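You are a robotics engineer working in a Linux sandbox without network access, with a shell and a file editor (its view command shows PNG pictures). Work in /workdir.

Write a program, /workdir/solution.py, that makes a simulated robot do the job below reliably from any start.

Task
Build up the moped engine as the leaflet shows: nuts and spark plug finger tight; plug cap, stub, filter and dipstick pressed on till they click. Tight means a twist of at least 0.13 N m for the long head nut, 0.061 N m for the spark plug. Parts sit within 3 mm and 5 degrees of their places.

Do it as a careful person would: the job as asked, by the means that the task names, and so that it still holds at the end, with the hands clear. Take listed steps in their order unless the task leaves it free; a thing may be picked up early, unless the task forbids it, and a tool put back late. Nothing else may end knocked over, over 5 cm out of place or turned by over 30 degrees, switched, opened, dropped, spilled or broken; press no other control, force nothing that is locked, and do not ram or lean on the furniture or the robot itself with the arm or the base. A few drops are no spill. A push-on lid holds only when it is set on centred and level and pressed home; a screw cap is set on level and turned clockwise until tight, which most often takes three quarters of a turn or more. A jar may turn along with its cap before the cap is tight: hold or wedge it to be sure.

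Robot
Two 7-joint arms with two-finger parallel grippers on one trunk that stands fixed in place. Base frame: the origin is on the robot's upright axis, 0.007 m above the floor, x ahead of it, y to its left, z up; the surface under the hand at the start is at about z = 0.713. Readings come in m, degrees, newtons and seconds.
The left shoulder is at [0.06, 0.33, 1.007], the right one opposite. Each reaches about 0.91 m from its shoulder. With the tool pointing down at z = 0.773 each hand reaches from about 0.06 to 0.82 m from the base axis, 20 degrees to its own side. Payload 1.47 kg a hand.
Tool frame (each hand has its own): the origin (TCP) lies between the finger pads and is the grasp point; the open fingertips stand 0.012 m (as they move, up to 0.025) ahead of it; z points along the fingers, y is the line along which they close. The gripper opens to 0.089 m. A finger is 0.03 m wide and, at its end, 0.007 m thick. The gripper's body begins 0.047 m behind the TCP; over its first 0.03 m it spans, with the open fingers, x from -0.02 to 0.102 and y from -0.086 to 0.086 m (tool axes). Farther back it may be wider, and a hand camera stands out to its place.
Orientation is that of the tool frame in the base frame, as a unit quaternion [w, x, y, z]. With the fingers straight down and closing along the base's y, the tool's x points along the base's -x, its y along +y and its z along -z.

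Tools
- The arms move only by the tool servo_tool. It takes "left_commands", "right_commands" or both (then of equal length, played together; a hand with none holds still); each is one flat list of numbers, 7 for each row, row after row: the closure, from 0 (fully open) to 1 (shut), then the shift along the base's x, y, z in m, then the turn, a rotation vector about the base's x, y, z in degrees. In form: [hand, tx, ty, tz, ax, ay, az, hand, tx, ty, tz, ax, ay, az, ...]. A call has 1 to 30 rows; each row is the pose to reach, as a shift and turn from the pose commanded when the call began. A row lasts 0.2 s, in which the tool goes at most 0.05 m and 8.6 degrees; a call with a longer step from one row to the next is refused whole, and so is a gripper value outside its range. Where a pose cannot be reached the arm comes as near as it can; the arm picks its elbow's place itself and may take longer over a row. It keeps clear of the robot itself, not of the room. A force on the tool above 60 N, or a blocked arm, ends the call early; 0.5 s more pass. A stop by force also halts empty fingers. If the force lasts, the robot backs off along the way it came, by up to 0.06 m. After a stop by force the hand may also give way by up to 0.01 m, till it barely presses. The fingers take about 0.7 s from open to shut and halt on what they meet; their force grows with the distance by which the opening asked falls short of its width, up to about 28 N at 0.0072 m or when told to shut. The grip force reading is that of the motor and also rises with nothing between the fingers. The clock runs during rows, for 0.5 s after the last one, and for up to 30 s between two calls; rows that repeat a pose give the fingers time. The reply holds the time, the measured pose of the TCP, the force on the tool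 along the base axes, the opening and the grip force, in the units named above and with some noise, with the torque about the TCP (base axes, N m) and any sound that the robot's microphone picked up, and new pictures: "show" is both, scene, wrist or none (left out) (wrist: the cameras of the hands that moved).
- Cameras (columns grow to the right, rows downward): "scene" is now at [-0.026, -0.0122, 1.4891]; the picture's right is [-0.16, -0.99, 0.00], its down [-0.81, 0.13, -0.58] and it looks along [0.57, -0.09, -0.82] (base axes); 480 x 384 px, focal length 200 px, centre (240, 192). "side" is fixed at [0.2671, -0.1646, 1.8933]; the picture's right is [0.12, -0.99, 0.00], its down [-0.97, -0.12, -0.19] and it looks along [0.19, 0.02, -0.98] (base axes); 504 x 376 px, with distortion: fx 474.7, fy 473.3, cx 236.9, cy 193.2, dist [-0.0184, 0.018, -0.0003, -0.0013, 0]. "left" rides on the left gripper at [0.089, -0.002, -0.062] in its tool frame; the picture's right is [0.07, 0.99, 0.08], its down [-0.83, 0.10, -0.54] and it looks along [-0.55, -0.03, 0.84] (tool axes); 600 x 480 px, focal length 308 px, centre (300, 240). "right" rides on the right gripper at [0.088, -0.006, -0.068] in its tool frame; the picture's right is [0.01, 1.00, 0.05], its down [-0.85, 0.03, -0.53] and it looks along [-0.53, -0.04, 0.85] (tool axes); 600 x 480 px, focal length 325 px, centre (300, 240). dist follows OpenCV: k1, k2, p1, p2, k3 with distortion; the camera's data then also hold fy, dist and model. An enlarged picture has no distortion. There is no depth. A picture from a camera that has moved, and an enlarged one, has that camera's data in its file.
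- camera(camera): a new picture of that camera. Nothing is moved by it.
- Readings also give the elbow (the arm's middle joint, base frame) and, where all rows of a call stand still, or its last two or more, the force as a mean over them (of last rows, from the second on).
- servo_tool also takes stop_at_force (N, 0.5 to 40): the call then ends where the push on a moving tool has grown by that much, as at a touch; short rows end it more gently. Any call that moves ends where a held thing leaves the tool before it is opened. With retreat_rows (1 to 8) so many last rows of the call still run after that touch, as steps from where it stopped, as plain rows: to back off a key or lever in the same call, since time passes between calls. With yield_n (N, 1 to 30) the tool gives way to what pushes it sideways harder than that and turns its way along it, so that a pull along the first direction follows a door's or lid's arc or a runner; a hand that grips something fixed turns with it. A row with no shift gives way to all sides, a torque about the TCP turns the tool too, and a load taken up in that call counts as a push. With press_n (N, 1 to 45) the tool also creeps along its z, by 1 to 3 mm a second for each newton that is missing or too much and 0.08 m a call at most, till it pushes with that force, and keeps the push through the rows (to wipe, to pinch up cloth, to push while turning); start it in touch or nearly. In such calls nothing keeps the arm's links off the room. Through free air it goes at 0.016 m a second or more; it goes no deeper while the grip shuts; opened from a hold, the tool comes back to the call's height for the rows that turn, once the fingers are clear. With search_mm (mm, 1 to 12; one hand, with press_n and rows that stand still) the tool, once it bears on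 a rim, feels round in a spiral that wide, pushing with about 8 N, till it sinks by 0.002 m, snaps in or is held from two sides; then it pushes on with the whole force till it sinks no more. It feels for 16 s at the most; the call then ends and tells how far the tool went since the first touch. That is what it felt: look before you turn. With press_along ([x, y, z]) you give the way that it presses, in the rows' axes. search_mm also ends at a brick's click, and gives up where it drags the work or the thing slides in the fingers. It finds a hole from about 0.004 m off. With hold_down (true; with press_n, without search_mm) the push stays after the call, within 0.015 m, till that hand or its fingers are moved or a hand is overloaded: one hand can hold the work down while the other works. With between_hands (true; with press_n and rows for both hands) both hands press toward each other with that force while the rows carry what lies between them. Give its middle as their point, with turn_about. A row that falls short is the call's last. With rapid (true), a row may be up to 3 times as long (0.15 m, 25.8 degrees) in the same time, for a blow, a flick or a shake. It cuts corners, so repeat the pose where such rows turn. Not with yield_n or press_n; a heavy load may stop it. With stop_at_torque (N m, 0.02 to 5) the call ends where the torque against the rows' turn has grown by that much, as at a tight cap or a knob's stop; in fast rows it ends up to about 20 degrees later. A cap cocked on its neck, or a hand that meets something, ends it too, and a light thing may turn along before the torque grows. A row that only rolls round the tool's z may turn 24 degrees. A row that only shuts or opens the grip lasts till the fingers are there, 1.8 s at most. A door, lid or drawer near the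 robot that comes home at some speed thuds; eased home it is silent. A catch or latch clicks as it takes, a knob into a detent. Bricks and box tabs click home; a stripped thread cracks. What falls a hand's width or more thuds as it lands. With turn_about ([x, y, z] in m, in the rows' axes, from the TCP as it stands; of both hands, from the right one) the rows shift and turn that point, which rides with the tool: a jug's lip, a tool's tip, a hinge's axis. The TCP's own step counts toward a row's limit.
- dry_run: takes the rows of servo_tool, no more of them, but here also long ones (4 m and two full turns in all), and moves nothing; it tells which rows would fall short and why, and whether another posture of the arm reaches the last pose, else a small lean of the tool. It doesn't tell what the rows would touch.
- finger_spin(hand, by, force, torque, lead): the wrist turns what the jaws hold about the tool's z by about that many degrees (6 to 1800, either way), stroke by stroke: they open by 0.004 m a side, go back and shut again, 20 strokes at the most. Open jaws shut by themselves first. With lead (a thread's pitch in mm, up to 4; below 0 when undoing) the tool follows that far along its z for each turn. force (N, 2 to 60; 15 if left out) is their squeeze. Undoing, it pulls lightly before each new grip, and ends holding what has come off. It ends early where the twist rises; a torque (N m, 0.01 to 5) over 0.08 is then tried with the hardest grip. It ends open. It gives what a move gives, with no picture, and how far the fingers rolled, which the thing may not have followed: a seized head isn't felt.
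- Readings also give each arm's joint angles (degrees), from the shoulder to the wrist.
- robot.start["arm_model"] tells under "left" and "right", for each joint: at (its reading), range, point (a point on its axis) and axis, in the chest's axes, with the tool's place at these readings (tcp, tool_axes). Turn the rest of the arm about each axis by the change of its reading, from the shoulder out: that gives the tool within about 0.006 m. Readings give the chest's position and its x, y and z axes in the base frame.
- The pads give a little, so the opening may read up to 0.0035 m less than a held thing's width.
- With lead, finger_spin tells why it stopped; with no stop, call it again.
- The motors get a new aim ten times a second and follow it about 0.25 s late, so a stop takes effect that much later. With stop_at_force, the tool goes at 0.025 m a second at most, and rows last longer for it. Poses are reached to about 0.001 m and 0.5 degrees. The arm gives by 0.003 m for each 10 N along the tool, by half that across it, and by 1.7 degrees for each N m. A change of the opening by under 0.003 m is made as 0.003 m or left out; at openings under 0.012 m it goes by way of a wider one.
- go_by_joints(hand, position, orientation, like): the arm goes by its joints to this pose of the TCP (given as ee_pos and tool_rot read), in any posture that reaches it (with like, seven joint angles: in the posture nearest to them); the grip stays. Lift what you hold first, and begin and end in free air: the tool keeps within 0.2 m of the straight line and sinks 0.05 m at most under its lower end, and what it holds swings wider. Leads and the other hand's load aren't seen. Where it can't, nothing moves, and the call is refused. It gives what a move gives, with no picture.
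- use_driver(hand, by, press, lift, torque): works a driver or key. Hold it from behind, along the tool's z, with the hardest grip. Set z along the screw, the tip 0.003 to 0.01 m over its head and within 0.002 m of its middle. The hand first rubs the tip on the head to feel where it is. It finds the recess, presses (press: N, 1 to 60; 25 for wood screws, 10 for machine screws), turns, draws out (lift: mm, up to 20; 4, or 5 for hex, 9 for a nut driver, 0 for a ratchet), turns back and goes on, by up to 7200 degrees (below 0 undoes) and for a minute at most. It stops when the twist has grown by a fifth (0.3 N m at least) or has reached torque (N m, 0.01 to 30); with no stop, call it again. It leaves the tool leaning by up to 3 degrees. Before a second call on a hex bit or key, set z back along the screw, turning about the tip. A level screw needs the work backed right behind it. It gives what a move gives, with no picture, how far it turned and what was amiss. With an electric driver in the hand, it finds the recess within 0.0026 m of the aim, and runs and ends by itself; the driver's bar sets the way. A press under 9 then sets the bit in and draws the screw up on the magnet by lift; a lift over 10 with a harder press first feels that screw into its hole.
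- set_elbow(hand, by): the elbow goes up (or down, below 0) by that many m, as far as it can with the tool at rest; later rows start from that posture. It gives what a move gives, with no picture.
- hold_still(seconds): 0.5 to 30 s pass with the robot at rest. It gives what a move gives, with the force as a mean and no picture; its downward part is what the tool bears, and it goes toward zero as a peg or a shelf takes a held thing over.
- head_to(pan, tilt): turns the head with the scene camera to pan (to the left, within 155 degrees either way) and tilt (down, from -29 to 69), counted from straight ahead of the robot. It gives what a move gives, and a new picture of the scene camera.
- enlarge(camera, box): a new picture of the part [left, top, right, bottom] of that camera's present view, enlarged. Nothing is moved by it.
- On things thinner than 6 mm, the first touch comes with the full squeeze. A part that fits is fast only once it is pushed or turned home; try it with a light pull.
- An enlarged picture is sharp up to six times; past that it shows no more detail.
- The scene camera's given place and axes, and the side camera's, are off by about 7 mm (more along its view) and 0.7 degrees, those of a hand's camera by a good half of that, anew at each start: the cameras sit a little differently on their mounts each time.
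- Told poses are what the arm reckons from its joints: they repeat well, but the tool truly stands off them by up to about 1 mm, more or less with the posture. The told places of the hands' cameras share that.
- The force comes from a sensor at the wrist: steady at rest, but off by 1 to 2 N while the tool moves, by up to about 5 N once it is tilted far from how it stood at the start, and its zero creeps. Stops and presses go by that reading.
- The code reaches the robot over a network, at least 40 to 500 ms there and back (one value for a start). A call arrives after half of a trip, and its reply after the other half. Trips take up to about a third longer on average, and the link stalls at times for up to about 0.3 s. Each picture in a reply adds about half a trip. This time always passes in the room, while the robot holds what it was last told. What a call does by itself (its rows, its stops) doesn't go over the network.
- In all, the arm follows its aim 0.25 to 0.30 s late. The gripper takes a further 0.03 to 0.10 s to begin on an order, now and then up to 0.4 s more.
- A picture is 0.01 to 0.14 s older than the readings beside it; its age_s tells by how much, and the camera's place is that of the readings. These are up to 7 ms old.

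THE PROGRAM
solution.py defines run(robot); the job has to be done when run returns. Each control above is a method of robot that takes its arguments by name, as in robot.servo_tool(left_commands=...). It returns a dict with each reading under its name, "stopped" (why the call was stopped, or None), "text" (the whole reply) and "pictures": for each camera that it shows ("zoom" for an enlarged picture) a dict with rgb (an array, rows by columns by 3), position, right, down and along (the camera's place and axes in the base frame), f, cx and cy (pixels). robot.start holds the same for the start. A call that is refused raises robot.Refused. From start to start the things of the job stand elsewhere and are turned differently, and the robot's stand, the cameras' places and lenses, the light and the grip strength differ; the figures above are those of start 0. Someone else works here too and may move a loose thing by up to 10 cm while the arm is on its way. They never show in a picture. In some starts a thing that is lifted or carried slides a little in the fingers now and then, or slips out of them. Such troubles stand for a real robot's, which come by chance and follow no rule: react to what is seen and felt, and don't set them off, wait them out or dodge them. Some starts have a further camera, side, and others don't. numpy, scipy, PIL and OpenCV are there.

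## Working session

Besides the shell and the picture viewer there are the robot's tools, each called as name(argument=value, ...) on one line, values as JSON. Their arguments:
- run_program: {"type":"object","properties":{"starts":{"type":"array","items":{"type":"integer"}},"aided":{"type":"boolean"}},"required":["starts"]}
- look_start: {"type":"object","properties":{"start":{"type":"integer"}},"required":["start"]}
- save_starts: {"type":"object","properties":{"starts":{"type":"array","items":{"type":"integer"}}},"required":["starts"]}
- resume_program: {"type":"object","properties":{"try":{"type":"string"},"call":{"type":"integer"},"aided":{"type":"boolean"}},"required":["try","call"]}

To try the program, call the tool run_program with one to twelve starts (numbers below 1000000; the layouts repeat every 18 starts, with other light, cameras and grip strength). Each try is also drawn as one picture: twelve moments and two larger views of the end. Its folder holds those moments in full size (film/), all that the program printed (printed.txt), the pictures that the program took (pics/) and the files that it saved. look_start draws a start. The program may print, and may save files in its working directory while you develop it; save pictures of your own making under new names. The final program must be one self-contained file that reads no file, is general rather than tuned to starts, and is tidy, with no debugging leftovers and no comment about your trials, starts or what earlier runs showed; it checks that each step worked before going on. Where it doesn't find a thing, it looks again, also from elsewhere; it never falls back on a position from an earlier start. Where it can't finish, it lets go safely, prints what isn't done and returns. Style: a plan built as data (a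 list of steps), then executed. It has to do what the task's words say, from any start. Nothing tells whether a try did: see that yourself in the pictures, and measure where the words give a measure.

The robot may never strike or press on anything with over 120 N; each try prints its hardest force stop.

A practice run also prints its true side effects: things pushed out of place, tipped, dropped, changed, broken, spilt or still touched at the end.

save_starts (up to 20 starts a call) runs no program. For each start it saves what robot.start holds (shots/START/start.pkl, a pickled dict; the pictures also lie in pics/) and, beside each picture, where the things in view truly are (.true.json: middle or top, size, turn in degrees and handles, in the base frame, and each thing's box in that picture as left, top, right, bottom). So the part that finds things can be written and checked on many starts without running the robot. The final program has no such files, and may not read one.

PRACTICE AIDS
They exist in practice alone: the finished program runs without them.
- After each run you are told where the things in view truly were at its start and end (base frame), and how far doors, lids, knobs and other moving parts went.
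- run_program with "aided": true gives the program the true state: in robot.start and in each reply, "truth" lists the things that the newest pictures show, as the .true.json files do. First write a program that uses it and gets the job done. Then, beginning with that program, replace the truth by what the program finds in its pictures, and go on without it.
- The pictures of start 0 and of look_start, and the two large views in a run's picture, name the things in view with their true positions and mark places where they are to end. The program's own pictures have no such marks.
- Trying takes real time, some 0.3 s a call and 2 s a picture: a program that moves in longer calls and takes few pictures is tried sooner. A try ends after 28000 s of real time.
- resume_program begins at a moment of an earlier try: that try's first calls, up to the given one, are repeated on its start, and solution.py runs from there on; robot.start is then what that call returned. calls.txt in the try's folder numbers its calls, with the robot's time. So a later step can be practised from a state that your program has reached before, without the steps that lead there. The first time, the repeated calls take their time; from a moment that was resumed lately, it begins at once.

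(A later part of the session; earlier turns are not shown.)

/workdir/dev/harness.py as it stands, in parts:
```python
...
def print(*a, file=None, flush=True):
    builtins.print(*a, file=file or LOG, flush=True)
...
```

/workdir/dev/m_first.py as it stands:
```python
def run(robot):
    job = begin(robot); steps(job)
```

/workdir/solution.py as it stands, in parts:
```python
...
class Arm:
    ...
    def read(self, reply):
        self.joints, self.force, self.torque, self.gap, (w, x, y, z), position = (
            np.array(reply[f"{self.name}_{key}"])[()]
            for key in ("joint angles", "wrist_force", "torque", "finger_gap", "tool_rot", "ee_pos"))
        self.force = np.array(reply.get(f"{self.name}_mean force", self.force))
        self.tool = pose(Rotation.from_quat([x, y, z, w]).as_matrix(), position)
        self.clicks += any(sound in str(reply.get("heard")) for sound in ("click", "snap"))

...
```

```bash
cd /workdir && cat src/60_body.py src/70_arm.py
```

```text
# ---------------------------------------------------------------- the robot's body

FULL_GAP = 88.7 * MM
HALF_FINGER = 15 * MM


def fingertip(gap):
    """How far the fingertips stand ahead of the TCP at this opening."""
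    return np.sqrt(0.055 ** 2 - (gap / 2 - 0.0089) ** 2) - 0.0308


def finger_boxes(gap):
    """Both fingers as boxes in the tool frame: low corner, high corner and the room that each should have (mm)."""
    g, t = gap / 2 / MM, fingertip(gap) / MM
    one = [((-15, g, t - 16), (15, g + 8, t), 4), ((-15, g, t - 36), (15, g + 14, t - 16), 5),
           ((-15, g, t - 48), (15, g + 24, t - 36), 7), ((-8, g, -100), (8, g + 42, t - 48), 10)]
    return one + [((a[0], -b[1], a[2]), (b[0], -a[1], b[2]), room) for a, b, room in one]


PALM_BOXES = [((-20, -52, -90), (20, 52, -47), 10), ((-38, -55, -150), (38, 55, -77), 12),
              ((-52, -25, -125), (-25, 25, -85), 12)]


def balls(low, high, room, finest=12):
    """A box as balls along its surface: rows of centre, radius and the room that it should have (m)."""
    low, high = np.array(low, float), np.array(high, float)
    radius = min((high - low).min() / 2, finest)
    counts = np.ceil((high - low - 2 * radius) / (1.5 * radius + 2) - 1e-6).astype(int) + 1
    index = np.indices(counts).reshape(3, -1).T
    index = index[((index == 0) | (index == counts - 1)).any(1)]
    centres = low + radius + index / np.maximum(counts - 1, 1) * (high - low - 2 * radius)
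    return np.c_[centres, np.tile((radius, room), (len(centres), 1))] * MM


@lru_cache
def hand_balls(gap, eye):
    stalk = np.c_[np.linspace((30 * MM, 0, -115 * MM), eye, 8), np.tile((8 * MM, 12 * MM), (8, 1))]
    return np.concatenate([*(balls(*box, finest=box[2] - 2) for box in finger_boxes(gap)),
                           *(balls(*box) for box in PALM_BOXES), stalk, [[*eye, 21 * MM, 12 * MM]]])


@lru_cache
def finger_shape(gap):
    return Shape(bulk=[block(b[0] - a[0], b[1] - a[1], a[2], b[2], at=((a[0] + b[0]) / 2, (a[1] + b[1]) / 2))
                       for a, b, _ in finger_boxes(gap) + PALM_BOXES[:1]], size=MM)


def carried(poses, group):
    """A group of balls at each of the poses."""
    moved = np.tile(group, (len(poses), 1, 1))
    moved[..., :3] = group[:, :3] @ poses[:, :3, :3].transpose(0, 2, 1) + poses[:, None, :3, 3]
    return moved


class Chain:
    """An arm's kinematics, worked out for many sets of joint angles at once."""

    # Balls round the links: the joint that each is counted from, its offsets along joint axes, and its radius (mm).
    LINKS = [(0, {2: 80, 1: 60}, 60), (0, {2: 160, 1: 15}, 62), (0, {2: 230}, 58), (3, {}, 58), (3, {3: -65}, 58),
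             (4, {4: -320, 3: -65}, 55), (4, {4: -260, 3: -40}, 55), (4, {4: -200, 3: -15}, 55),
             (4, {4: -140, 5: -20}, 55), (4, {4: -80, 5: -70}, 48), (4, {5: -65}, 55), (4, {}, 55),
             (6, {6: -90}, 52), (6, {6: -30}, 58)]

    # The elbow's angle at which the hand comes to the shoulder.
    FOLDED = 165

    def __init__(self, model, chest):
        self.at = np.array(model["at"])
        self.low, self.high = np.array(model["range"]).T
        self.high[3] = min(self.high[3], self.FOLDED)
        self.points, self.axes = apply(chest, model["point"]), unit(model["axis"]) @ chest[:3, :3].T
        self.tool = chest @ pose(Rotation.from_matrix(np.transpose(model["tool_axes"])).as_matrix(), model["tcp"])
        self.shoulder, self.sense = self.points[0], np.sign(self.axes[0, 2])

    def forward(self, joints):
        """The tool's poses, and the joints' points and axes."""
        T = np.tile(np.eye(4), (len(joints), 1, 1))
        points, axes = [], []
        for point, axis, by in zip(self.points, self.axes, np.radians(joints - self.at).T[:, :, None, None]):
            points.append(T[:, :3, :3] @ point + T[:, :3, 3])
            axes.append(T[:, :3, :3] @ axis)
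            cross = np.cross(np.eye(3), axis)
            T[:, :3, :3] = T[:, :3, :3] @ (np.eye(3) + np.sin(by) * cross + (1 - np.cos(by)) * (cross @ cross))
            T[:, :3, 3] = points[-1] - T[:, :3, :3] @ point
        return T @ self.tool, np.stack(points, 1), np.stack(axes, 1)

    def rates(self, joints):
        T, points, axes = self.forward(joints)
        return T, np.concatenate([np.cross(axes, T[:, None, :3, 3] - points), 0.25 * axes], 2)

    def solve(self, targets, joints, swivel=1.0, rounds=30):
        """Joint angles near the given ones that reach the targets, and whether they do."""
        joints, busy = np.array(joints, float), np.arange(len(joints))
        for _ in range(rounds):
            T, rates = self.rates(joints[busy])
            error = np.c_[targets[busy, :3, 3] - T[:, :3, 3], 0.25 * np.radians(turn_between(T, targets[busy]))]
            rates[:, 2] *= swivel
            step = rates @ np.linalg.solve(rates.transpose(0, 2, 1) @ rates + 1e-4 * np.eye(6), error[..., None])
            step = np.degrees(step[..., 0])
            joints[busy] += step / np.maximum(1, abs(step[:, :6]).max(1, keepdims=True) / 20)
            joints[:, :6] = joints.clip(self.low + 4, self.high - 4)[:, :6]
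            busy = busy[norm(error, axis=1) > 0.3 * MM]
            if not len(busy):
                break
        return joints, ~np.isin(np.arange(len(joints)), busy)

    def postures(self, targets):
        """Ways to reach the targets: for each the number of its target, and its joint angles."""
        wrists = targets[:, :3, 3] - 0.25 * targets[:, :3, 2] - self.shoulder
        seeds = np.array([(k, self.sense * heading(wrist) - swivel, 10, swivel, 100, roll, bend, 0)
                          for k, wrist in enumerate(wrists) if norm(wrist) < 0.73
                          for swivel in (0, -22, 22, -50, 50)
                          for roll, bend in ((0, 70), (0, -30), (-100, 60), (100, 60))]).reshape(-1, 8)
        index = seeds[:, 0].astype(int)
        if not len(index):
            return index, seeds[:, 1:]
        joints, reached = self.solve(targets[index], seeds[:, 1:], swivel=0)
        joints[:, 6] = (joints[:, 6] + 180) % 360 - 180
        index, joints = index[reached], joints[reached]
        distinct = np.unique(np.c_[index, joints // 15], axis=0, return_index=True)[1]
        return index[distinct], joints[distinct]

    def strain(self, joints):
        """0 for an easy posture, 1 where a joint is at its end or the arm can hardly move some way."""
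        slack = np.minimum(joints - self.low, self.high - joints).min(1)
        agility = np.linalg.svd(self.rates(joints)[1], compute_uv=False)[:, -1]
        return np.maximum(1 - slack / 20, 1 - agility / 0.1).clip(0)

    def links(self, joints):
        _, points, axes = self.forward(joints)
        links = np.zeros((len(joints), len(self.LINKS), 5))
        for k, (joint, offsets, radius) in enumerate(self.LINKS):
            links[:, k, :3] = points[:, joint] + sum(self.sense * by * MM * axes[:, a] for a, by in offsets.items())
            links[:, k, 3:] = radius * MM, 60 * MM
        return links


# ---------------------------------------------------------------- moving an arm

OPENING = 9 * MM
LET_SLIP = "left the tool"
CHANCE = np.random.default_rng(0)


class Slipped(Trouble):
    """What the hand held has left it."""


class Refusal(Trouble):
    """The robot would not do as it was asked."""


def between(A, B, share):
    """The pose that far along the straight way from A to B."""
    change = Rotation.from_rotvec(share * turn_between(A, B), degrees=True).as_matrix()
    return pose(change @ A[:3, :3], A[:3, 3] + share * (B - A)[:3, 3])


def shortest_path(nodes, is_free):
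    """The postures that lead from the first node to the second along free edges, if there are any."""
    lengths = abs(nodes[:, None] - nodes).max(2) + 0.2 * norm(nodes[:, None] - nodes, axis=2) + 40
    free, path = set(), [0]
    while path[-1] != 1:
        a, b = path[-1], dijkstra(lengths, indices=1, return_predecessors=True)[1][path[-1]]
        if b < 0:
            return []
        if (a, b) in free or is_free(np.linspace(nodes[a], nodes[b], int(lengths[a, b] / 5))):
            free.add((a, b))
            path.append(b)
        else:
            lengths[a, b] = lengths[b, a] = np.inf
            path = [0]
    return list(nodes[path[1:]])


def closure(gap):
    return float(np.clip(1 - gap / FULL_GAP, 0, 1))


class Arm:
    """One arm with its hand and camera: what it last read, and the ways to move it."""

    def __init__(self, robot, bench, name):
        self.robot, self.bench, self.name, self.side = robot, bench, name, 1 if name == "left" else -1
        start = robot.start
        self.chain = Chain(start["arm_model"][name], pose(np.transpose(start["chest axes"]), start["chest position"]))
        self.clicks = 0
        self.read(start)
        self.lens = start["pictures"][name]
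        self.mounts, self.fix = [inv(self.tool) @ told_pose(self.lens)], np.eye(4)
        self.eye = tuple(self.mounts[0][:3, 3])
        self.aim, self.closure = self.tool, closure(self.gap)
        self.held = self.grip = self.held_width = self.other = None

    def read(self, reply):
        self.joints, self.force, self.torque, self.gap, (w, x, y, z), position = (
            np.array(reply[f"{self.name}_{key}"])[()]
            for key in ("joint angles", "wrist_force", "torque", "finger_gap", "tool_rot", "ee_pos"))
        self.force = np.array(reply.get(f"{self.name}_mean force", self.force))
        self.tool = pose(Rotation.from_quat([x, y, z, w]).as_matrix(), position)
        self.clicks += any(sound in str(reply.get("heard")) for sound in ("click", "snap"))

    def call(self, control, aim=None, **arguments):
        """Runs a control and tells why it stopped early, if it did. Keeps track of the aim and of what is held."""
        try:
            reply = getattr(self.robot, control)(**arguments)
        except self.robot.Refused as refusal:
            raise Refusal(f"the {self.name} arm refused: {refusal}")
        self.read(reply)
        stopped = reply["stopped"] or ""
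        if LET_SLIP in stopped:
            self.read(self.robot.hold_still(seconds=0.5))
        arrived = aim is not None and not stopped and norm((aim - self.tool)[:3, 3]) < 2 * MM
        self.aim = between(aim, self.tool, 0.4) if arrived else self.tool
        if self.held:
            self.held.pose = self.tool @ self.grip
            if self.gap < self.held_width - 5 * MM:
                part, self.held = self.held, None
                raise Slipped(f"the {part.kind.name} slipped out")
        return stopped

    # ---- looking

    @property
    def mount(self):
        """The camera's told pose in the tool frame."""
        mounts = np.array(self.mounts)
        return pose(Rotation.from_matrix(mounts[:, :3, :3]).mean().as_matrix(), mounts[:, :3, 3].mean(0))

    def look(self, points=None):
        """A view from where the hand is: the whole picture, or as much of it as shows the points."""
        if points is None:
            picture = self.robot.camera(camera=self.name)["pictures"][self.name]
        else:
            whole = View(self.lens, self.tool @ self.mount @ self.fix)
            pixels = whole.project(points)
            half = whole.size * np.clip((np.ptp(pixels, axis=0) / whole.size).max(), 0.2, 1) / 2
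            middle = ((pixels.min(0) + pixels.max(0)) / 2).clip(half, whole.size - half)
            box = np.r_[middle - half, middle + half].round(2).tolist()
            picture = self.robot.enlarge(camera=self.name, box=box)["pictures"]["zoom"]
        self.mounts.append(inv(self.tool) @ told_pose(picture))
        self.tool = told_pose(picture) @ inv(self.mount)
        return View(picture, told_pose(picture) @ self.fix, [Thing(finger_shape(self.gap), self.tool)])

    # ---- room to move

    def hand(self, gap, part=None, grip=None):
        """The hand, with a part in it, as balls in the tool frame."""
        group = hand_balls(round(gap, 4), self.eye)
        if part is None:
            return group
        load = balls(part.shape.corners.min(0) / MM, part.shape.corners.max(0) / MM + 8 * Z, 4)
        return np.r_[group, carried(grip[None], load)[0]]

    def link_crowding(self, joints):
        """How near the arm's links come to the room and to the other arm, for each link in each posture."""
        links, other = self.chain.links(joints), self.other
        others = np.r_[other.chain.links(other.joints[None])[0, :, :4], [[*apply(other.tool, -0.07 * Z), 0.11]]]
        gaps = norm(links[:, :, None, :3] - others[:, :3], axis=3) - others[:, 3] - links[:, :, None, 3]
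        return np.maximum(self.bench.crowding(links, [self.held]), 1 - gaps.min(2) / 0.15)

    def postures(self, ways):
        """For each way, a list of tool poses, the easiest joint angles to begin it in, and how hard it is then."""
        ways = np.array(ways)
        index, first = self.chain.postures(ways[:, 0])
        joints, hardness = first, np.zeros(len(index))
        for k in range(ways.shape[1] if len(index) else 0):
            joints, reached = self.chain.solve(ways[index, k], joints)
            hardness = np.max([hardness, self.chain.strain(joints), self.link_crowding(joints).max(1), ~reached], 0)
        cost = np.where(hardness < 0.8, hardness ** 2, np.inf)
        cost += abs(first[:, 2]) / 500 + abs(first[:, 4]) / 1000 + abs(first - self.joints).max(1, initial=0) / 1500
        chosen, costs = np.zeros((len(ways), 7)), np.full(len(ways), np.inf)
        order = np.argsort(-cost)
        chosen[index[order]], costs[index[order]] = first[order], cost[order]
        return chosen, costs

    def costs(self, ways, gap, but=()):
        """How awkward each of the ways is for the hand, so far open, and for the arm; infinite if impossible."""
        ways, hand = np.array(ways), self.hand(gap)
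        costs, live = np.zeros(len(ways)), np.arange(len(ways))
        for poses in ways.transpose(1, 0, 2, 3)[::-1]:
            costs[live] = np.maximum(costs[live], self.bench.crowding(carried(poses[live], hand), but).max(1))
            live = live[costs[live] < 0.85]
        total = np.full(len(ways), np.inf)
        if len(live):
            total[live] = costs[live] ** 2 + self.postures(ways[live])[1]
        return total

    def lifted(self, joints):
        """Postures with the hand higher than in this one, and nearer to the shoulder where it has to be."""
        T = self.chain.forward(joints[None])[0][0]
        inward = unit((self.chain.shoulder - T[:3, 3]) * (1, 1, 0))
        found = []
        for rise in (0.06, 0.16, max(0.22, self.bench.height + 0.4 - T[2, 3])):
            targets = np.array([shift(rise * Z + by * inward) @ T for by in (0, 0.04, 0.1, 0.18, -0.08)])
            options, reached = self.chain.solve(targets, np.tile(joints, (len(targets), 1)), swivel=0)
            found += list(options[reached & (self.chain.strain(options) < 0.75)][:1])
        return found

    def route(self, goal):
        """Postures that lead to the goal through free air, with as much room as can be had."""
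        hand = self.hand(self.gap, self.held, self.grip).copy()
        hand[:, 4] = 50 * MM

        def crowding(joints):
            poses = self.chain.forward(joints)[0]
            return np.c_[self.link_crowding(joints), self.bench.crowding(carried(poses, hand), [self.held]).max(1)]

        ends = np.array([self.joints, goal])
        near, far = map(self.lifted, ends)
        nodes = [*ends, *near, *far]
        for one, other in itertools.permutations(near[-1:] + far[-1:], 2):
            nodes += [np.r_[one[:4], other[4:]], np.r_[other[0], one[1:]]]
        for end, swing in itertools.product(ends, (*ends[:, 0], 25, 50)):
            nodes.append(np.r_[swing, -30, 0, 115, end[4:]])
        at_ends = crowding(ends)
        for tolerable in (0.5, 0.6, 0.7) if at_ends[1].max() < 0.97 else ():
            allowed = np.maximum(at_ends.max(0) + 0.02, tolerable)
            path = shortest_path(np.array(nodes), lambda steps: (crowding(steps) <= allowed).all())
            if path:
                return path
            for end in ends:
                beside = end + CHANCE.normal(0, 15, (80, 7))
                beside = beside[self.chain.strain(beside) < 0.75]
                nodes += list(beside[np.argsort(crowding(beside).max(1) + crowding((beside + end) / 2).max(1))[:5]])
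        raise Trouble(f"the {self.name} arm has no free way")

    # ---- moves

    def swing(self, goal, splits=4):
        """Goes to a posture by the joints; in halves if that is refused or the tool would stray far on the way."""
        poses = self.chain.forward(np.linspace(self.joints, goal, 15))[0]
        places = poses[:, :3, 3]
        if (norm(places - np.linspace(places[0], places[-1], 15), axis=1).max() < 0.16
                and places[:, 2].min() > places[[0, -1], 2].min() - 0.035):
            x, y, z, w = Rotation.from_matrix(poses[-1, :3, :3]).as_quat().tolist()
            with suppress(Refusal):
                stopped = self.call("go_by_joints", poses[-1], hand=self.name, position=places[-1].tolist(),
                                    orientation=[w, x, y, z], like=goal.tolist())
                if LET_SLIP not in stopped:
                    return self.check(stopped)
        if not splits:
            raise Trouble(f"the {self.name} arm found no way")
        self.swing((self.joints + goal) / 2, splits - 1)
        self.swing(goal, splits - 1)

    def travel(self, *way):
        """Goes through free air to the first of these poses, in a posture that suits the later ones too."""
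        (goal,), (cost,) = self.postures([way])
        if np.isinf(cost):
            raise Trouble(f"the place is out of the {self.name} arm's reach")
        for joints in self.route(goal):
            self.swing(joints)

    def park(self):
        spot = shift(0.24, 0.32 * self.side, 1.15) @ turn(Z, 180) @ DOWN
        if norm(spot - self.tool) > 0.05:
            self.travel(spot)

    def check(self, stopped):
        if stopped:
            raise Trouble(f"the {self.name} arm {stopped}")

    def servo(self, poses, **options):
        rows = [[self.closure, *(T - self.aim)[:3, 3], *turn_between(self.aim, T)] for T in poses]
        options[f"{self.name}_commands"] = np.ravel(rows).round(5).tolist()
        return self.call("servo_tool", poses[-1], **options)

    def straight(self, goal, speed, **options):
        """Goes straight to a pose, and on past a stop for a lost thing if nothing has been lost."""
        for _ in range(3):
            rows = max(norm((goal - self.aim)[:3, 3]) / (0.2 * speed), norm(turn_between(self.aim, goal)) / 7, 1)
            shares = np.linspace(0, 1, min(int(np.ceil(rows)), 30) + 1)[1:]
            stopped = self.servo([between(self.aim, goal, share) for share in shares], **options)
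            if LET_SLIP not in stopped:
                break
        return stopped

    def move(self, goal):
        self.check(self.straight(goal, 0.025, stop_at_force=15))

    def feel(self, goal, force=4, speed=0.025):
        """Goes straight toward a pose, and tells whether something was in the way."""
        return bool(self.straight(goal, speed, stop_at_force=force))

    def bear_down(self, force, rows, **options):
        """Creeps downward till the hand pushes with that force."""
        self.servo([self.aim] * rows, press_n=force, press_along=[0, 0, -1], **options)

    def set_gap(self, gap):
        self.closure = closure(gap)
        self.straight(self.aim, 1)

    def take(self, part):
        self.held, self.grip, self.held_width = part, inv(self.tool) @ part.pose, self.gap

    def release(self):
        self.held = None
        self.set_gap(self.held_width + OPENING)
```

```bash
cd /workdir && cat > dev/build.py <<'EOF'
"""build.py [main.py [state.pkl]]; without arguments: the clean final file"""
import sys,glob,zlib,base64,pickle
s=''.join(open(f).read() for f in sorted(glob.glob('/workdir/src/*.py')))
if len(sys.argv)>1:
    st=None
    if len(sys.argv)>2:
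        raw=open(sys.argv[2],'rb').read(); st=base64.b64encode(zlib.compress(raw)).decode(); print('call',pickle.loads(raw)['n'])
    s+=f'\nSTATE = {st!r}\n'+open('/workdir/dev/harness.py').read()+open(sys.argv[1]).read()
else:
    s=''.join(l for l in s.splitlines(True) if not l.rstrip().endswith('#D'))
    for k,l in enumerate(s.splitlines()):
        if len(l)>120: print('long',k+1,l)
    print(len(s.splitlines()),'lines',len(s),'bytes')
compile(s,'solution.py','exec'); open('/workdir/solution.py','w').write(s)
EOF
python dev/build.py && python dev/build.py dev/m_first.py && cat dev/lg.sh dev/spy.sh dev/m_drop.py dev/off.py; df -h /workdir | tail -1; du -sh runs; free -m
```

```text
1726 lines 88082 bytes
#!/bin/bash
# lg.sh run [from-regexp] [to-regexp]: compact log, one line per step
sed -n "/${2:-.}/,/${3:-^NEVER}/p" /workdir/runs/$1/log.txt | sed -E 's/n0*([0-9]+)_[0-9]+_//; s/ +/ /g; s/\[ /[/g; s/ \]/]/g; s/-0\.([] ])/0\1/g; s/\.([] ])/\1/g; s/\b0\./\./g; s/ \((left|right) hand\)//; s/, /,/g; s/row [0-9]+: //; s/fingers rolled: //; s/ \| strokes: [0-9]+//; s/ $//; s/ \| stops so far.*//; /stops so far/d; s/np.float64//g; /POSTURE/d; s/array//g; s/Trying again: (the )?/!/; s/REFUSED it found.*/REFUSED/; s/(hover [.0-9]+) .*/\1/; s/^ //' | tr '\n' ';' | sed 's/STEP/\nSTEP/g'; echo
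#!/bin/bash
# spy.sh run from to
awk -v a=$2 -v b=$3 '$1>=a && $1<=b' /workdir/runs/$1/spy.txt | sed -E "s/'tool_rot': \[[^]]*\], //; s/, 'joint angles': \[[^]]*\]//; s/\"(left|right) joints allow[^]]*\],? ?//; s/; the commanded.*//; s/'position.*'like'//; s/['{}]//g; s/_commands//; s/wrist_force/F/; s/finger_//; s/grasp_force/gf/; s/servo_tool //; s/the force on the tool changed by as much as was asked/force/; s/, / /g" | cut -c1-${4:-260}
def run(robot):
    job = begin(robot); rng = np.random.default_rng(int(robot.start['left_ee_pos'][0] * 1e4)); pick = Job.pick; done = set()
    def dropping(self, arm, part, grasp, hold):
        pick(self, arm, part, grasp, hold); k = len(self.bench.mounted)
        if k not in done:
            done.add(k); by = np.r_[rng.normal(0, 0.012, 2), rng.uniform(0, 0.11)]
            arm.straight(shift(by) @ arm.tool, 0.15); arm.release(); print('  DROPPED', (by / MM).round(), part.middle.round(3))
            raise Slipped('dropped')
    Job.pick = dropping
    for k, step in enumerate(PLAN):
        if type(step.fasten) is Screw and k != 12: step = step._replace(fasten=None, seat=(*step.seat[:2], step.seat[2] + 6), loose=2)
        print(f"STEP {k} {step.kind.name} call {DEV['n']} t {DEV['t']} real {time.time() - DEV['t0']:.0f}", flush=True)
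        job.setbacks = 0
        try:
            while job.setbacks < 4:
                try: job.finish(job.bring(step), step); break
                except Trouble as ex: job.setback(ex); job.let_go()
            else:
                print('TROUBLE gave up'); job.bench.mounted.append(Thing(job.bench.shape(WASHER), job.bench.engine.pose @ shift(0.03 * Z), WASHER))
        except Exception: print('CRASH', traceback.format_exc()); return
        save_state(job, k + 1)
"""offline job from a saved state"""
import glob,pickle,sys,time,os
exec(''.join(open(f).read() for f in sorted(glob.glob('/workdir/src/*.py'))))
os.chdir('/workdir/tmp'); STATE=None
exec(open('/workdir/dev/harness.py').read()); del print
def off_job(run,k,right=None,left=None):
    st=pickle.load(open(f'/workdir/runs/{run}/state_{k}.pkl','rb'))
    class R:
        class Refused(Exception): pass
        def hold_still(s,seconds):
            d={}
            for h in('left','right'):
                d.update({h+'_joint angles':[3,-53,0,126.5,0,106.5,3],h+'_wrist_force':[0,0,0],h+'_torque':[0,0,0],h+'_finger_gap':.066,h+'_tool_rot':[0,1,0,0],h+'_ee_pos':[.24,.32 if h=='left' else -.32,1.15]})
            return d
    job=load_state(R(),st); DEV['job']=job
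    for a,j in zip(job.arms,(right,left)):
        def swing(goal,a=a):
            a.joints=np.array(goal,float); a.aim=a.tool=a.chain.forward(a.joints[None])[0][0]; a.trail.append(a.joints.round())
        a.swing=swing; a.trail=[]
        if j is not None: a.swing(j)
    return job
/dev/vda        252G  7.4G   74G  10% /
3.8G	runs
               total        used        free      shared  buff/cache   available
Mem:            3984         300        3751          13         113        3684
Swap:              0           0           0
```

run_program(starts=[54,55,57,58,59,63,64,66,67], aided=true)

```text
start 54: the program ran to its end; ended at 619 s after 336 calls; force stops 0; side effects: none; picture: runs/029_start54/film.png
truly, at the start (base frame, m): base gasket middle [0.379, 0.221, 0.729], turned 72.0 degrees; finned cylinder barrel middle [0.395, -0.002, 0.747], turned 68.0 degrees; copper head gasket middle [0.362, 0.108, 0.729], turned -100.0 degrees; cylinder head middle [0.551, 0.169, 0.73], turned 130.0 degrees; thick washer middle [0.354, -0.354, 0.732], turned -71.0 degrees; thick washer middle [0.358, -0.401, 0.732], turned -102.0 degrees; thick washer middle [0.36, -0.449, 0.732], turned -68.0 degrees; thick washer middle [0.362, -0.497, 0.732], turned -72.0 degrees; long head nut middle [0.501, -0.26, 0.72], turned 113.0 degrees; long head nut middle [0.423, -0.149, 0.72], turned -57.0 degrees; long head nut middle [0.657, -0.553, 0.72], turned -27.0 degrees; long head nut middle [0.395, -0.22, 0.72], turned -37.0 degrees; spark plug middle [0.539, -0.504, 0.722], turned 178.0 degrees; spark plug cap middle [0.346, -0.248, 0.724], turned 56.0 degrees; intake stub middle [0.69, -0.128, 0.728], turned -50.0 degrees; air filter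 middle [0.626, -0.27, 0.737], turned 147.0 degrees
truly, at the end (base frame, m): base gasket middle [0.539, -0.061, 0.818], turned 88.0 degrees; finned cylinder barrel middle [0.539, -0.061, 0.853], turned 87.0 degrees; copper head gasket middle [0.539, -0.061, 0.888], turned -93.0 degrees; cylinder head middle [0.54, -0.062, 0.906], turned 87.0 degrees; thick washer middle [0.514, -0.085, 0.914], turned 75.0 degrees; thick washer middle [0.517, -0.035, 0.914], turned -131.0 degrees; thick washer middle [0.561, -0.087, 0.914], turned -96.0 degrees; thick washer middle [0.562, -0.037, 0.914], turned -67.0 degrees; long head nut middle [0.501, -0.26, 0.72], turned 113.0 degrees; long head nut middle [0.423, -0.149, 0.72], turned -57.0 degrees; long head nut middle [0.657, -0.553, 0.72], turned -27.0 degrees; long head nut middle [0.395, -0.22, 0.72], turned -37.0 degrees; spark plug middle [0.539, -0.504, 0.722], turned 178.0 degrees; spark plug cap middle [0.346, -0.248, 0.724], turned 56.0 degrees; intake stub middle [0.69, -0.128, 0.728], turned -50.0 degrees; air filter middle [0.626, -0.27, 0.737], turned 147.0 degrees

start 55: the program ran to its end; ended at 1713 s after 867 calls; force stops 0; side effects: none; picture: runs/029_start55/film.png
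truly, at the start (base frame, m): base gasket middle [0.307, 0.076, 0.733], turned 108.0 degrees; finned cylinder barrel middle [0.43, 0.151, 0.749], turned -53.0 degrees; copper head gasket middle [0.307, 0.188, 0.733], turned 70.0 degrees; cylinder head middle [0.513, 0.287, 0.732], turned 152.0 degrees; thick washer middle [0.271, -0.206, 0.734], turned -57.0 degrees; thick washer middle [0.275, -0.253, 0.734], turned 84.0 degrees; thick washer middle [0.278, -0.3, 0.734], turned -103.0 degrees; thick washer middle [0.282, -0.348, 0.734], turned -70.0 degrees; long head nut middle [0.561, -0.231, 0.722], turned 142.0 degrees; long head nut middle [0.314, -0.019, 0.722], turned 25.0 degrees; long head nut middle [0.605, -0.21, 0.722], turned 96.0 degrees; long head nut middle [0.537, -0.176, 0.722], turned -124.0 degrees; spark plug middle [0.572, -0.009, 0.724], turned 72.0 degrees; spark plug cap middle [0.55, 0.094, 0.726], turned -102.0 degrees; intake stub middle [0.244, -0.037, 0.73], turned 101.0 degrees; air filter middle [0.581, -0.101, 0.739], turned 18.0 degrees
truly, at the end (base frame, m): base gasket middle [0.428, 0.034, 0.82], turned 91.0 degrees; finned cylinder barrel middle [0.428, 0.034, 0.855], turned -89.0 degrees; copper head gasket middle [0.427, 0.034, 0.89], turned -89.0 degrees; cylinder head middle [0.428, 0.034, 0.908], turned 91.0 degrees; thick washer middle [0.451, 0.009, 0.916], turned -29.0 degrees; thick washer middle [0.405, 0.058, 0.916], turned 138.0 degrees; thick washer middle [0.278, -0.3, 0.734], turned -103.0 degrees; thick washer middle [0.282, -0.348, 0.734], turned -70.0 degrees; long head nut middle [0.561, -0.231, 0.722], turned 142.0 degrees; long head nut middle [0.314, -0.019, 0.722], turned 25.0 degrees; long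 head nut middle [0.605, -0.21, 0.722], turned 96.0 degrees; long head nut middle [0.537, -0.176, 0.722], turned -124.0 degrees; spark plug middle [0.572, -0.009, 0.724], turned 72.0 degrees; spark plug cap middle [0.55, 0.094, 0.726], turned -102.0 degrees; intake stub middle [0.244, -0.037, 0.73], turned 101.0 degrees; air filter middle [0.581, -0.101, 0.739], turned 18.0 degrees

start 57: the program ran to its end; ended at 954 s after 462 calls; force stops 0; side effects: none; picture: runs/029_start57/film.png
truly, at the start (base frame, m): base gasket middle [0.286, 0.458, 0.73], turned 93.0 degrees; finned cylinder barrel middle [0.439, 0.486, 0.748], turned 66.0 degrees; copper head gasket middle [0.31, 0.35, 0.73], turned -78.0 degrees; cylinder head middle [0.549, 0.489, 0.731], turned -174.0 degrees; thick washer middle [0.354, -0.11, 0.733], turned 106.0 degrees; thick washer middle [0.358, -0.155, 0.733], turned -90.0 degrees; thick washer middle [0.365, -0.201, 0.733], turned -71.0 degrees; thick washer middle [0.369, -0.248, 0.733], turned 78.0 degrees; long head nut middle [0.599, 0.207, 0.721], turned 38.0 degrees; long head nut middle [0.744, -0.059, 0.721], turned 135.0 degrees; long head nut middle [0.34, 0.037, 0.721], turned -45.0 degrees; long head nut middle [0.295, 0.246, 0.721], turned -44.0 degrees; spark plug middle [0.259, -0.035, 0.723], turned -126.0 degrees; spark plug cap middle [0.523, -0.012, 0.725], turned -153.0 degrees; intake stub middle [0.629, -0.073, 0.729], turned 24.0 degrees; air filter middle [0.569, 0.077, 0.738], turned -65.0 degrees
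truly, at the end (base frame, m): base gasket middle [0.468, 0.226, 0.817], turned -88.0 degrees; finned cylinder barrel middle [0.467, 0.226, 0.851], turned 92.0 degrees; copper head gasket middle [0.466, 0.226, 0.885], turned 92.0 degrees; cylinder head middle [0.467, 0.225, 0.902], turned -88.0 degrees; thick washer middle [0.446, 0.201, 0.91], turned 34.0 degrees; thick washer middle [0.489, 0.251, 0.91], turned 156.0 degrees; thick washer middle [0.49, 0.203, 0.91], turned 117.0 degrees; thick washer middle [0.443, 0.249, 0.91], turned -17.0 degrees; long head nut middle [0.444, 0.249, 0.926], turned 157.0 degrees; long head nut middle [0.49, 0.202, 0.932], turned -118.0 degrees; long head nut middle [0.34, 0.037, 0.721], turned -45.0 degrees; long head nut middle [0.295, 0.246, 0.721], turned -44.0 degrees; spark plug middle [0.259, -0.035, 0.723], turned -126.0 degrees; spark plug cap middle [0.523, -0.012, 0.725], turned -153.0 degrees; intake stub middle [0.629, -0.073, 0.729], turned 24.0 degrees; air filter middle [0.569, 0.077, 0.738], turned -65.0 degrees

start 58: the program ran to its end; ended at 723 s after 373 calls; force stops 0; side effects: none; picture: runs/029_start58/film.png
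truly, at the start (base frame, m): base gasket middle [0.452, -0.048, 0.735], turned 82.0 degrees; finned cylinder barrel middle [0.459, 0.064, 0.75], turned -119.0 degrees; copper head gasket middle [0.451, -0.157, 0.735], turned -81.0 degrees; cylinder head middle [0.648, 0.425, 0.734], turned -110.0 degrees; thick washer middle [0.445, 0.316, 0.736], turned 94.0 degrees; thick washer middle [0.436, 0.274, 0.736], turned 98.0 degrees; thick washer middle [0.427, 0.233, 0.736], turned -94.0 degrees; thick washer middle [0.42, 0.189, 0.736], turned 63.0 degrees; long head nut middle [0.728, -0.098, 0.725], turned -142.0 degrees; long head nut middle [0.525, -0.163, 0.725], turned -88.0 degrees; long head nut middle [0.667, -0.348, 0.725], turned 21.0 degrees; long head nut middle [0.745, -0.185, 0.725], turned -55.0 degrees; spark plug middle [0.461, -0.326, 0.727], turned 135.0 degrees; spark plug cap middle [0.586, -0.323, 0.729], turned -174.0 degrees; intake stub middle [0.666, -0.138, 0.733], turned 69.0 degrees; air filter middle [0.705, 0.111, 0.741], turned -93.0 degrees
truly, at the end (base frame, m): base gasket middle [0.594, 0.103, 0.814], turned -84.0 degrees; finned cylinder barrel middle [0.595, 0.103, 0.845], turned -84.0 degrees; copper head gasket middle [0.573, -0.078, 0.723], turned -86.0 degrees; cylinder head middle [0.648, 0.425, 0.734], turned -110.0 degrees; long head nut middle [0.728, -0.098, 0.725], turned -142.0 degrees; long head nut middle [0.525, -0.163, 0.725], turned -88.0 degrees; long head nut middle [0.667, -0.348, 0.725], turned 21.0 degrees; long head nut middle [0.745, -0.185, 0.725], turned -55.0 degrees; spark plug middle [0.461, -0.326, 0.727], turned 135.0 degrees; spark plug cap middle [0.586, -0.323, 0.729], turned -174.0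 degrees; intake stub middle [0.666, -0.138, 0.733], turned 69.0 degrees; air filter middle [0.705, 0.111, 0.741], turned -93.0 degrees; oil dipstick middle [0.524, -0.277, 0.729], turned -156.0 degrees; gasket rest middle [0.449, -0.106, 0.727], turned -91.0 degrees; drilled wooden block middle [0.611, -0.224, 0.727], turned -76.0 degrees; dipstick block middle [0.729, -0.271, 0.736], turned -33.0 degrees

start 59: the program ran to its end; ended at 396 s after 209 calls; force stops 0; side effects: none; picture: runs/029_start59/film.png
truly, at the start (base frame, m): base gasket middle [0.325, 0.4, 0.734], turned -88.0 degrees; finned cylinder barrel middle [0.525, 0.297, 0.749], turned 117.0 degrees; copper head gasket middle [0.353, 0.303, 0.734], turned -76.0 degrees; cylinder head middle [0.55, 0.458, 0.733], turned -18.0 degrees; thick washer middle [0.381, -0.114, 0.734], turned 120.0 degrees; thick washer middle [0.379, -0.157, 0.734], turned -90.0 degrees; thick washer middle [0.378, -0.201, 0.734], turned -82.0 degrees; thick washer middle [0.377, -0.244, 0.734], turned 70.0 degrees; long head nut middle [0.329, 0.162, 0.724], turned -172.0 degrees; long head nut middle [0.318, -0.007, 0.724], turned -134.0 degrees; long head nut middle [0.43, -0.276, 0.724], turned 137.0 degrees; long head nut middle [0.313, -0.203, 0.724], turned 50.0 degrees; spark plug middle [0.366, 0.061, 0.725], turned -144.0 degrees; spark plug cap middle [0.464, -0.314, 0.727], turned -8.0 degrees; intake stub middle [0.559, -0.33, 0.731], turned -89.0 degrees; air filter middle [0.6, 0.04, 0.739], turned 58.0 degrees
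truly, at the end (base frame, m): base gasket middle [0.489, 0.166, 0.849], turned 94.0 degrees; finned cylinder barrel middle [0.525, 0.297, 0.749], turned 117.0 degrees; copper head gasket middle [0.353, 0.303, 0.734], turned -76.0 degrees; cylinder head middle [0.55, 0.458, 0.733], turned -18.0 degrees; thick washer middle [0.381, -0.114, 0.734], turned 120.0 degrees; thick washer middle [0.379, -0.157, 0.734], turned -90.0 degrees; thick washer middle [0.378, -0.201, 0.734], turned -82.0 degrees; thick washer middle [0.377, -0.244, 0.734], turned 70.0 degrees; long head nut middle [0.329, 0.162, 0.724], turned -172.0 degrees; long head nut middle [0.318, -0.007, 0.724], turned -134.0 degrees; long head nut middle [0.43, -0.276, 0.724], turned 137.0 degrees; long head nut middle [0.313, -0.203, 0.724], turned 50.0 degrees; spark plug middle [0.366, 0.061, 0.725], turned -144.0 degrees; spark plug cap middle [0.464, -0.314, 0.727], turned -8.0 degrees; intake stub middle [0.559, -0.33, 0.731], turned -89.0 degrees; air filter middle [0.6, 0.04, 0.739], turned 58.0 degrees

start 63: the program ran to its end; ended at 1290 s after 489 calls; force stops 0; side effects: none; picture: runs/029_start63/film.png
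truly, at the start (base frame, m): base gasket middle [0.493, -0.323, 0.743], turned 100.0 degrees; finned cylinder barrel middle [0.472, 0.03, 0.758], turned -175.0 degrees; copper head gasket middle [0.467, -0.219, 0.743], turned -80.0 degrees; cylinder head middle [0.723, 0.374, 0.741], turned -146.0 degrees; thick washer middle [0.587, 0.368, 0.743], turned 53.0 degrees; thick washer middle [0.565, 0.326, 0.743], turned 40.0 degrees; thick washer middle [0.542, 0.285, 0.743], turned 62.0 degrees; thick washer middle [0.521, 0.245, 0.743], turned -114.0 degrees; long head nut middle [0.76, -0.297, 0.732], turned -63.0 degrees; long head nut middle [0.571, -0.408, 0.732], turned 64.0 degrees; long head nut middle [0.433, -0.454, 0.732], turned 154.0 degrees; long head nut middle [0.73, -0.485, 0.732], turned 46.0 degrees; spark plug middle [0.441, -0.128, 0.734], turned -9.0 degrees; spark plug cap middle [0.724, -0.363, 0.735], turned 16.0 degrees; intake stub middle [0.451, -0.05, 0.74], turned -164.0 degrees; air filter middle [0.655, -0.264, 0.748], turned 157.0 degrees
truly, at the end (base frame, m): base gasket middle [0.633, 0.008, 0.826], turned -97.0 degrees; finned cylinder barrel middle [0.632, 0.008, 0.859], turned -97.0 degrees; copper head gasket middle [0.632, 0.008, 0.893], turned -97.0 degrees; cylinder head middle [0.631, 0.008, 0.91], turned 84.0 degrees; thick washer middle [0.607, -0.013, 0.918], turned 118.0 degrees; thick washer middle [0.656, 0.03, 0.918], turned 50.0 degrees; thick washer middle [0.65, -0.018, 0.918], turned 126.0 degrees; thick washer middle [0.612, 0.034, 0.918], turned -50.0 degrees; long head nut middle [0.613, 0.035, 0.933], turned 38.0 degrees; long head nut middle [0.651, -0.018, 0.933], turned 92.0 degrees; long head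 nut middle [0.433, -0.454, 0.732], turned 154.0 degrees; long head nut middle [0.656, 0.03, 0.939], turned -96.0 degrees; spark plug middle [0.441, -0.128, 0.734], turned -9.0 degrees; spark plug cap middle [0.724, -0.363, 0.735], turned 16.0 degrees; intake stub middle [0.451, -0.05, 0.74], turned -164.0 degrees; air filter middle [0.655, -0.264, 0.748], turned 157.0 degrees

start 64: the program ran to its end; ended at 1895 s after 754 calls; force stops 0; side effects: the hand isn't clear of eng boot; picture: runs/029_start64/film.png
truly, at the start (base frame, m): base gasket middle [0.442, 0.165, 0.736], turned -48.0 degrees; finned cylinder barrel middle [0.7, 0.463, 0.75], turned -159.0 degrees; copper head gasket middle [0.418, 0.268, 0.736], turned -90.0 degrees; cylinder head middle [0.665, 0.283, 0.734], turned 6.0 degrees; thick washer middle [0.475, -0.198, 0.736], turned 66.0 degrees; thick washer middle [0.477, -0.241, 0.736], turned -101.0 degrees; thick washer middle [0.48, -0.284, 0.736], turned -104.0 degrees; thick washer middle [0.481, -0.328, 0.736], turned 105.0 degrees; long head nut middle [0.458, 0.076, 0.725], turned 89.0 degrees; long head nut middle [0.544, -0.104, 0.725], turned -151.0 degrees; long head nut middle [0.72, 0.093, 0.725], turned 18.0 degrees; long head nut middle [0.777, -0.373, 0.725], turned -97.0 degrees; spark plug middle [0.738, -0.182, 0.727], turned 88.0 degrees; spark plug cap middle [0.531, -0.292, 0.729], turned 141.0 degrees; intake stub middle [0.77, -0.091, 0.733], turned -79.0 degrees; air filter middle [0.483, -0.033, 0.741], turned -37.0 degrees
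truly, at the end (base frame, m): base gasket middle [0.629, 0.032, 0.814], turned -85.0 degrees; finned cylinder barrel middle [0.628, 0.033, 0.846], turned 95.0 degrees; copper head gasket middle [0.627, 0.034, 0.877], turned -85.0 degrees; cylinder head middle [0.629, 0.034, 0.893], turned -85.0 degrees; thick washer middle [0.651, 0.012, 0.901], turned 73.0 degrees; thick washer middle [0.61, 0.009, 0.901], turned -75.0 degrees; thick washer middle [0.606, 0.053, 0.901], turned -109.0 degrees; thick washer middle [0.647, 0.057, 0.901], turned 27.0 degrees; long head nut middle [0.647, 0.057, 0.915], turned 22.0 degrees; long head nut middle [0.651, 0.012, 0.915], turned -81.0 degrees; long head nut middle [0.606, 0.053, 0.915], turned 48.0 degrees; long head nut middle [0.61, 0.009, 0.915], turned -20.0 degrees; spark plug middle [0.629, 0.034, 0.919], turned -135.0 degrees; spark plug cap middle [0.629, 0.034, 0.955], turned -80.0 degrees; intake stub middle [0.77, -0.091, 0.733], turned -79.0 degrees; air filter middle [0.483, -0.033, 0.741], turned -37.0 degrees

start 66: the program ran to its end; ended at 386 s after 192 calls; force stops 0; side effects: none; picture: runs/029_start66/film.png
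truly, at the start (base frame, m): base gasket middle [0.37, 0.358, 0.732], turned -79.0 degrees; finned cylinder barrel middle [0.334, 0.015, 0.747], turned 173.0 degrees; copper head gasket middle [0.391, 0.248, 0.732], turned -79.0 degrees; cylinder head middle [0.604, 0.248, 0.731], turned -86.0 degrees; thick washer middle [0.271, -0.059, 0.733], turned -84.0 degrees; thick washer middle [0.276, -0.102, 0.733], turned -84.0 degrees; thick washer middle [0.28, -0.146, 0.733], turned -84.0 degrees; thick washer middle [0.285, -0.189, 0.733], turned -84.0 degrees; long head nut middle [0.633, 0.014, 0.722], turned -179.0 degrees; long head nut middle [0.507, -0.135, 0.722], turned 111.0 degrees; long head nut middle [0.504, -0.223, 0.722], turned 132.0 degrees; long head nut middle [0.568, -0.123, 0.722], turned -6.0 degrees; spark plug middle [0.402, -0.416, 0.723], turned -166.0 degrees; spark plug cap middle [0.597, -0.032, 0.725], turned -112.0 degrees; intake stub middle [0.369, -0.074, 0.729], turned -76.0 degrees; air filter middle [0.593, -0.179, 0.737], turned -21.0 degrees
truly, at the end (base frame, m): base gasket middle [0.491, 0.071, 0.833], turned -96.0 degrees; finned cylinder barrel middle [0.334, 0.015, 0.747], turned 173.0 degrees; copper head gasket middle [0.391, 0.248, 0.732], turned -79.0 degrees; cylinder head middle [0.604, 0.248, 0.731], turned -86.0 degrees; thick washer middle [0.271, -0.059, 0.733], turned -84.0 degrees; thick washer middle [0.276, -0.102, 0.733], turned -84.0 degrees; thick washer middle [0.28, -0.146, 0.733], turned -84.0 degrees; thick washer middle [0.285, -0.189, 0.733], turned -84.0 degrees; long head nut middle [0.633, 0.014, 0.722], turned -179.0 degrees; long head nut middle [0.507, -0.135, 0.722], turned 111.0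 degrees; long head nut middle [0.504, -0.223, 0.722], turned 132.0 degrees; long head nut middle [0.568, -0.123, 0.722], turned -6.0 degrees; spark plug middle [0.402, -0.416, 0.723], turned -166.0 degrees; spark plug cap middle [0.597, -0.032, 0.725], turned -112.0 degrees; intake stub middle [0.369, -0.074, 0.729], turned -76.0 degrees; air filter middle [0.593, -0.179, 0.737], turned -21.0 degrees

start 67: the program ran to its end; ended at 1747 s after 662 calls; force stops 0; side effects: none; picture: runs/029_start67/film.png
truly, at the start (base frame, m): base gasket middle [0.372, 0.223, 0.734], turned 50.0 degrees; finned cylinder barrel middle [0.678, 0.012, 0.75], turned -70.0 degrees; copper head gasket middle [0.362, 0.117, 0.734], turned 79.0 degrees; cylinder head middle [0.563, 0.297, 0.733], turned -51.0 degrees; thick washer middle [0.428, -0.157, 0.735], turned -114.0 degrees; thick washer middle [0.43, -0.201, 0.735], turned 87.0 degrees; thick washer middle [0.434, -0.245, 0.735], turned 113.0 degrees; thick washer middle [0.435, -0.291, 0.735], turned 89.0 degrees; long head nut middle [0.533, 0.157, 0.724], turned 10.0 degrees; long head nut middle [0.372, 0.003, 0.724], turned -59.0 degrees; long head nut middle [0.58, -0.123, 0.724], turned -127.0 degrees; long head nut middle [0.495, -0.163, 0.724], turned 138.0 degrees; spark plug middle [0.704, -0.1, 0.726], turned -67.0 degrees; spark plug cap middle [0.428, -0.027, 0.728], turned 131.0 degrees; intake stub middle [0.615, -0.414, 0.732], turned -46.0 degrees; air filter middle [0.526, -0.45, 0.74], turned -2.0 degrees
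truly, at the end (base frame, m): base gasket middle [0.552, 0.059, 0.815], turned 95.0 degrees; finned cylinder barrel middle [0.552, 0.059, 0.847], turned -85.0 degrees; copper head gasket middle [0.552, 0.058, 0.88], turned 94.0 degrees; cylinder head middle [0.552, 0.059, 0.896], turned -86.0 degrees; thick washer middle [0.57, 0.083, 0.904], turned -80.0 degrees; thick washer middle [0.528, 0.08, 0.904], turned 87.0 degrees; thick washer middle [0.574, 0.037, 0.904], turned 132.0 degrees; thick washer middle [0.532, 0.034, 0.904], turned 100.0 degrees; long head nut middle [0.528, 0.08, 0.918], turned 137.0 degrees; long head nut middle [0.57, 0.084, 0.918], turned 147.0 degrees; long head nut middle [0.574, 0.038, 0.918], turned -30.0 degrees; long head nut middle [0.532, 0.034, 0.918], turned 102.0 degrees; spark plug middle [0.552, 0.059, 0.922], turned -83.0 degrees; spark plug cap middle [0.552, 0.059, 0.958], turned 80.0 degrees; intake stub middle [0.559, -0.024, 0.809], turned -59.0 degrees; air filter middle [0.559, -0.024, 0.836], turned -17.0 degrees
```

```bash
cd /workdir; for s in 54 55 57 58 59 63 64 66 67; do echo "== $s"; grep -E -A12 "TROUBLE|CRASH|DONE" runs/029_start$s/log.txt | cut -c1-250; grep -c "Trying" runs/029_start$s/log.txt; done
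```

```text
== 54
TROUBLE the washer could not be fitted ['steps', 'do']
10
== 55
TROUBLE the washer could not be fitted ['steps', 'do']
12
== 57
TROUBLE the head nut could not be fitted ['steps', 'do']
16
== 58
TROUBLE the copper head gasket could not be fitted ['steps', 'do']
10
== 59
TROUBLE the base gasket could not be fitted ['steps', 'do']
10
== 63
TROUBLE the head nut could not be fitted ['steps', 'do']
13
== 64
TROUBLE the plug cap could not be fitted ['steps', 'do']
14
== 66
TROUBLE the base gasket could not be fitted ['steps', 'do']
10
== 67
DONE 658 1747.3
0
```

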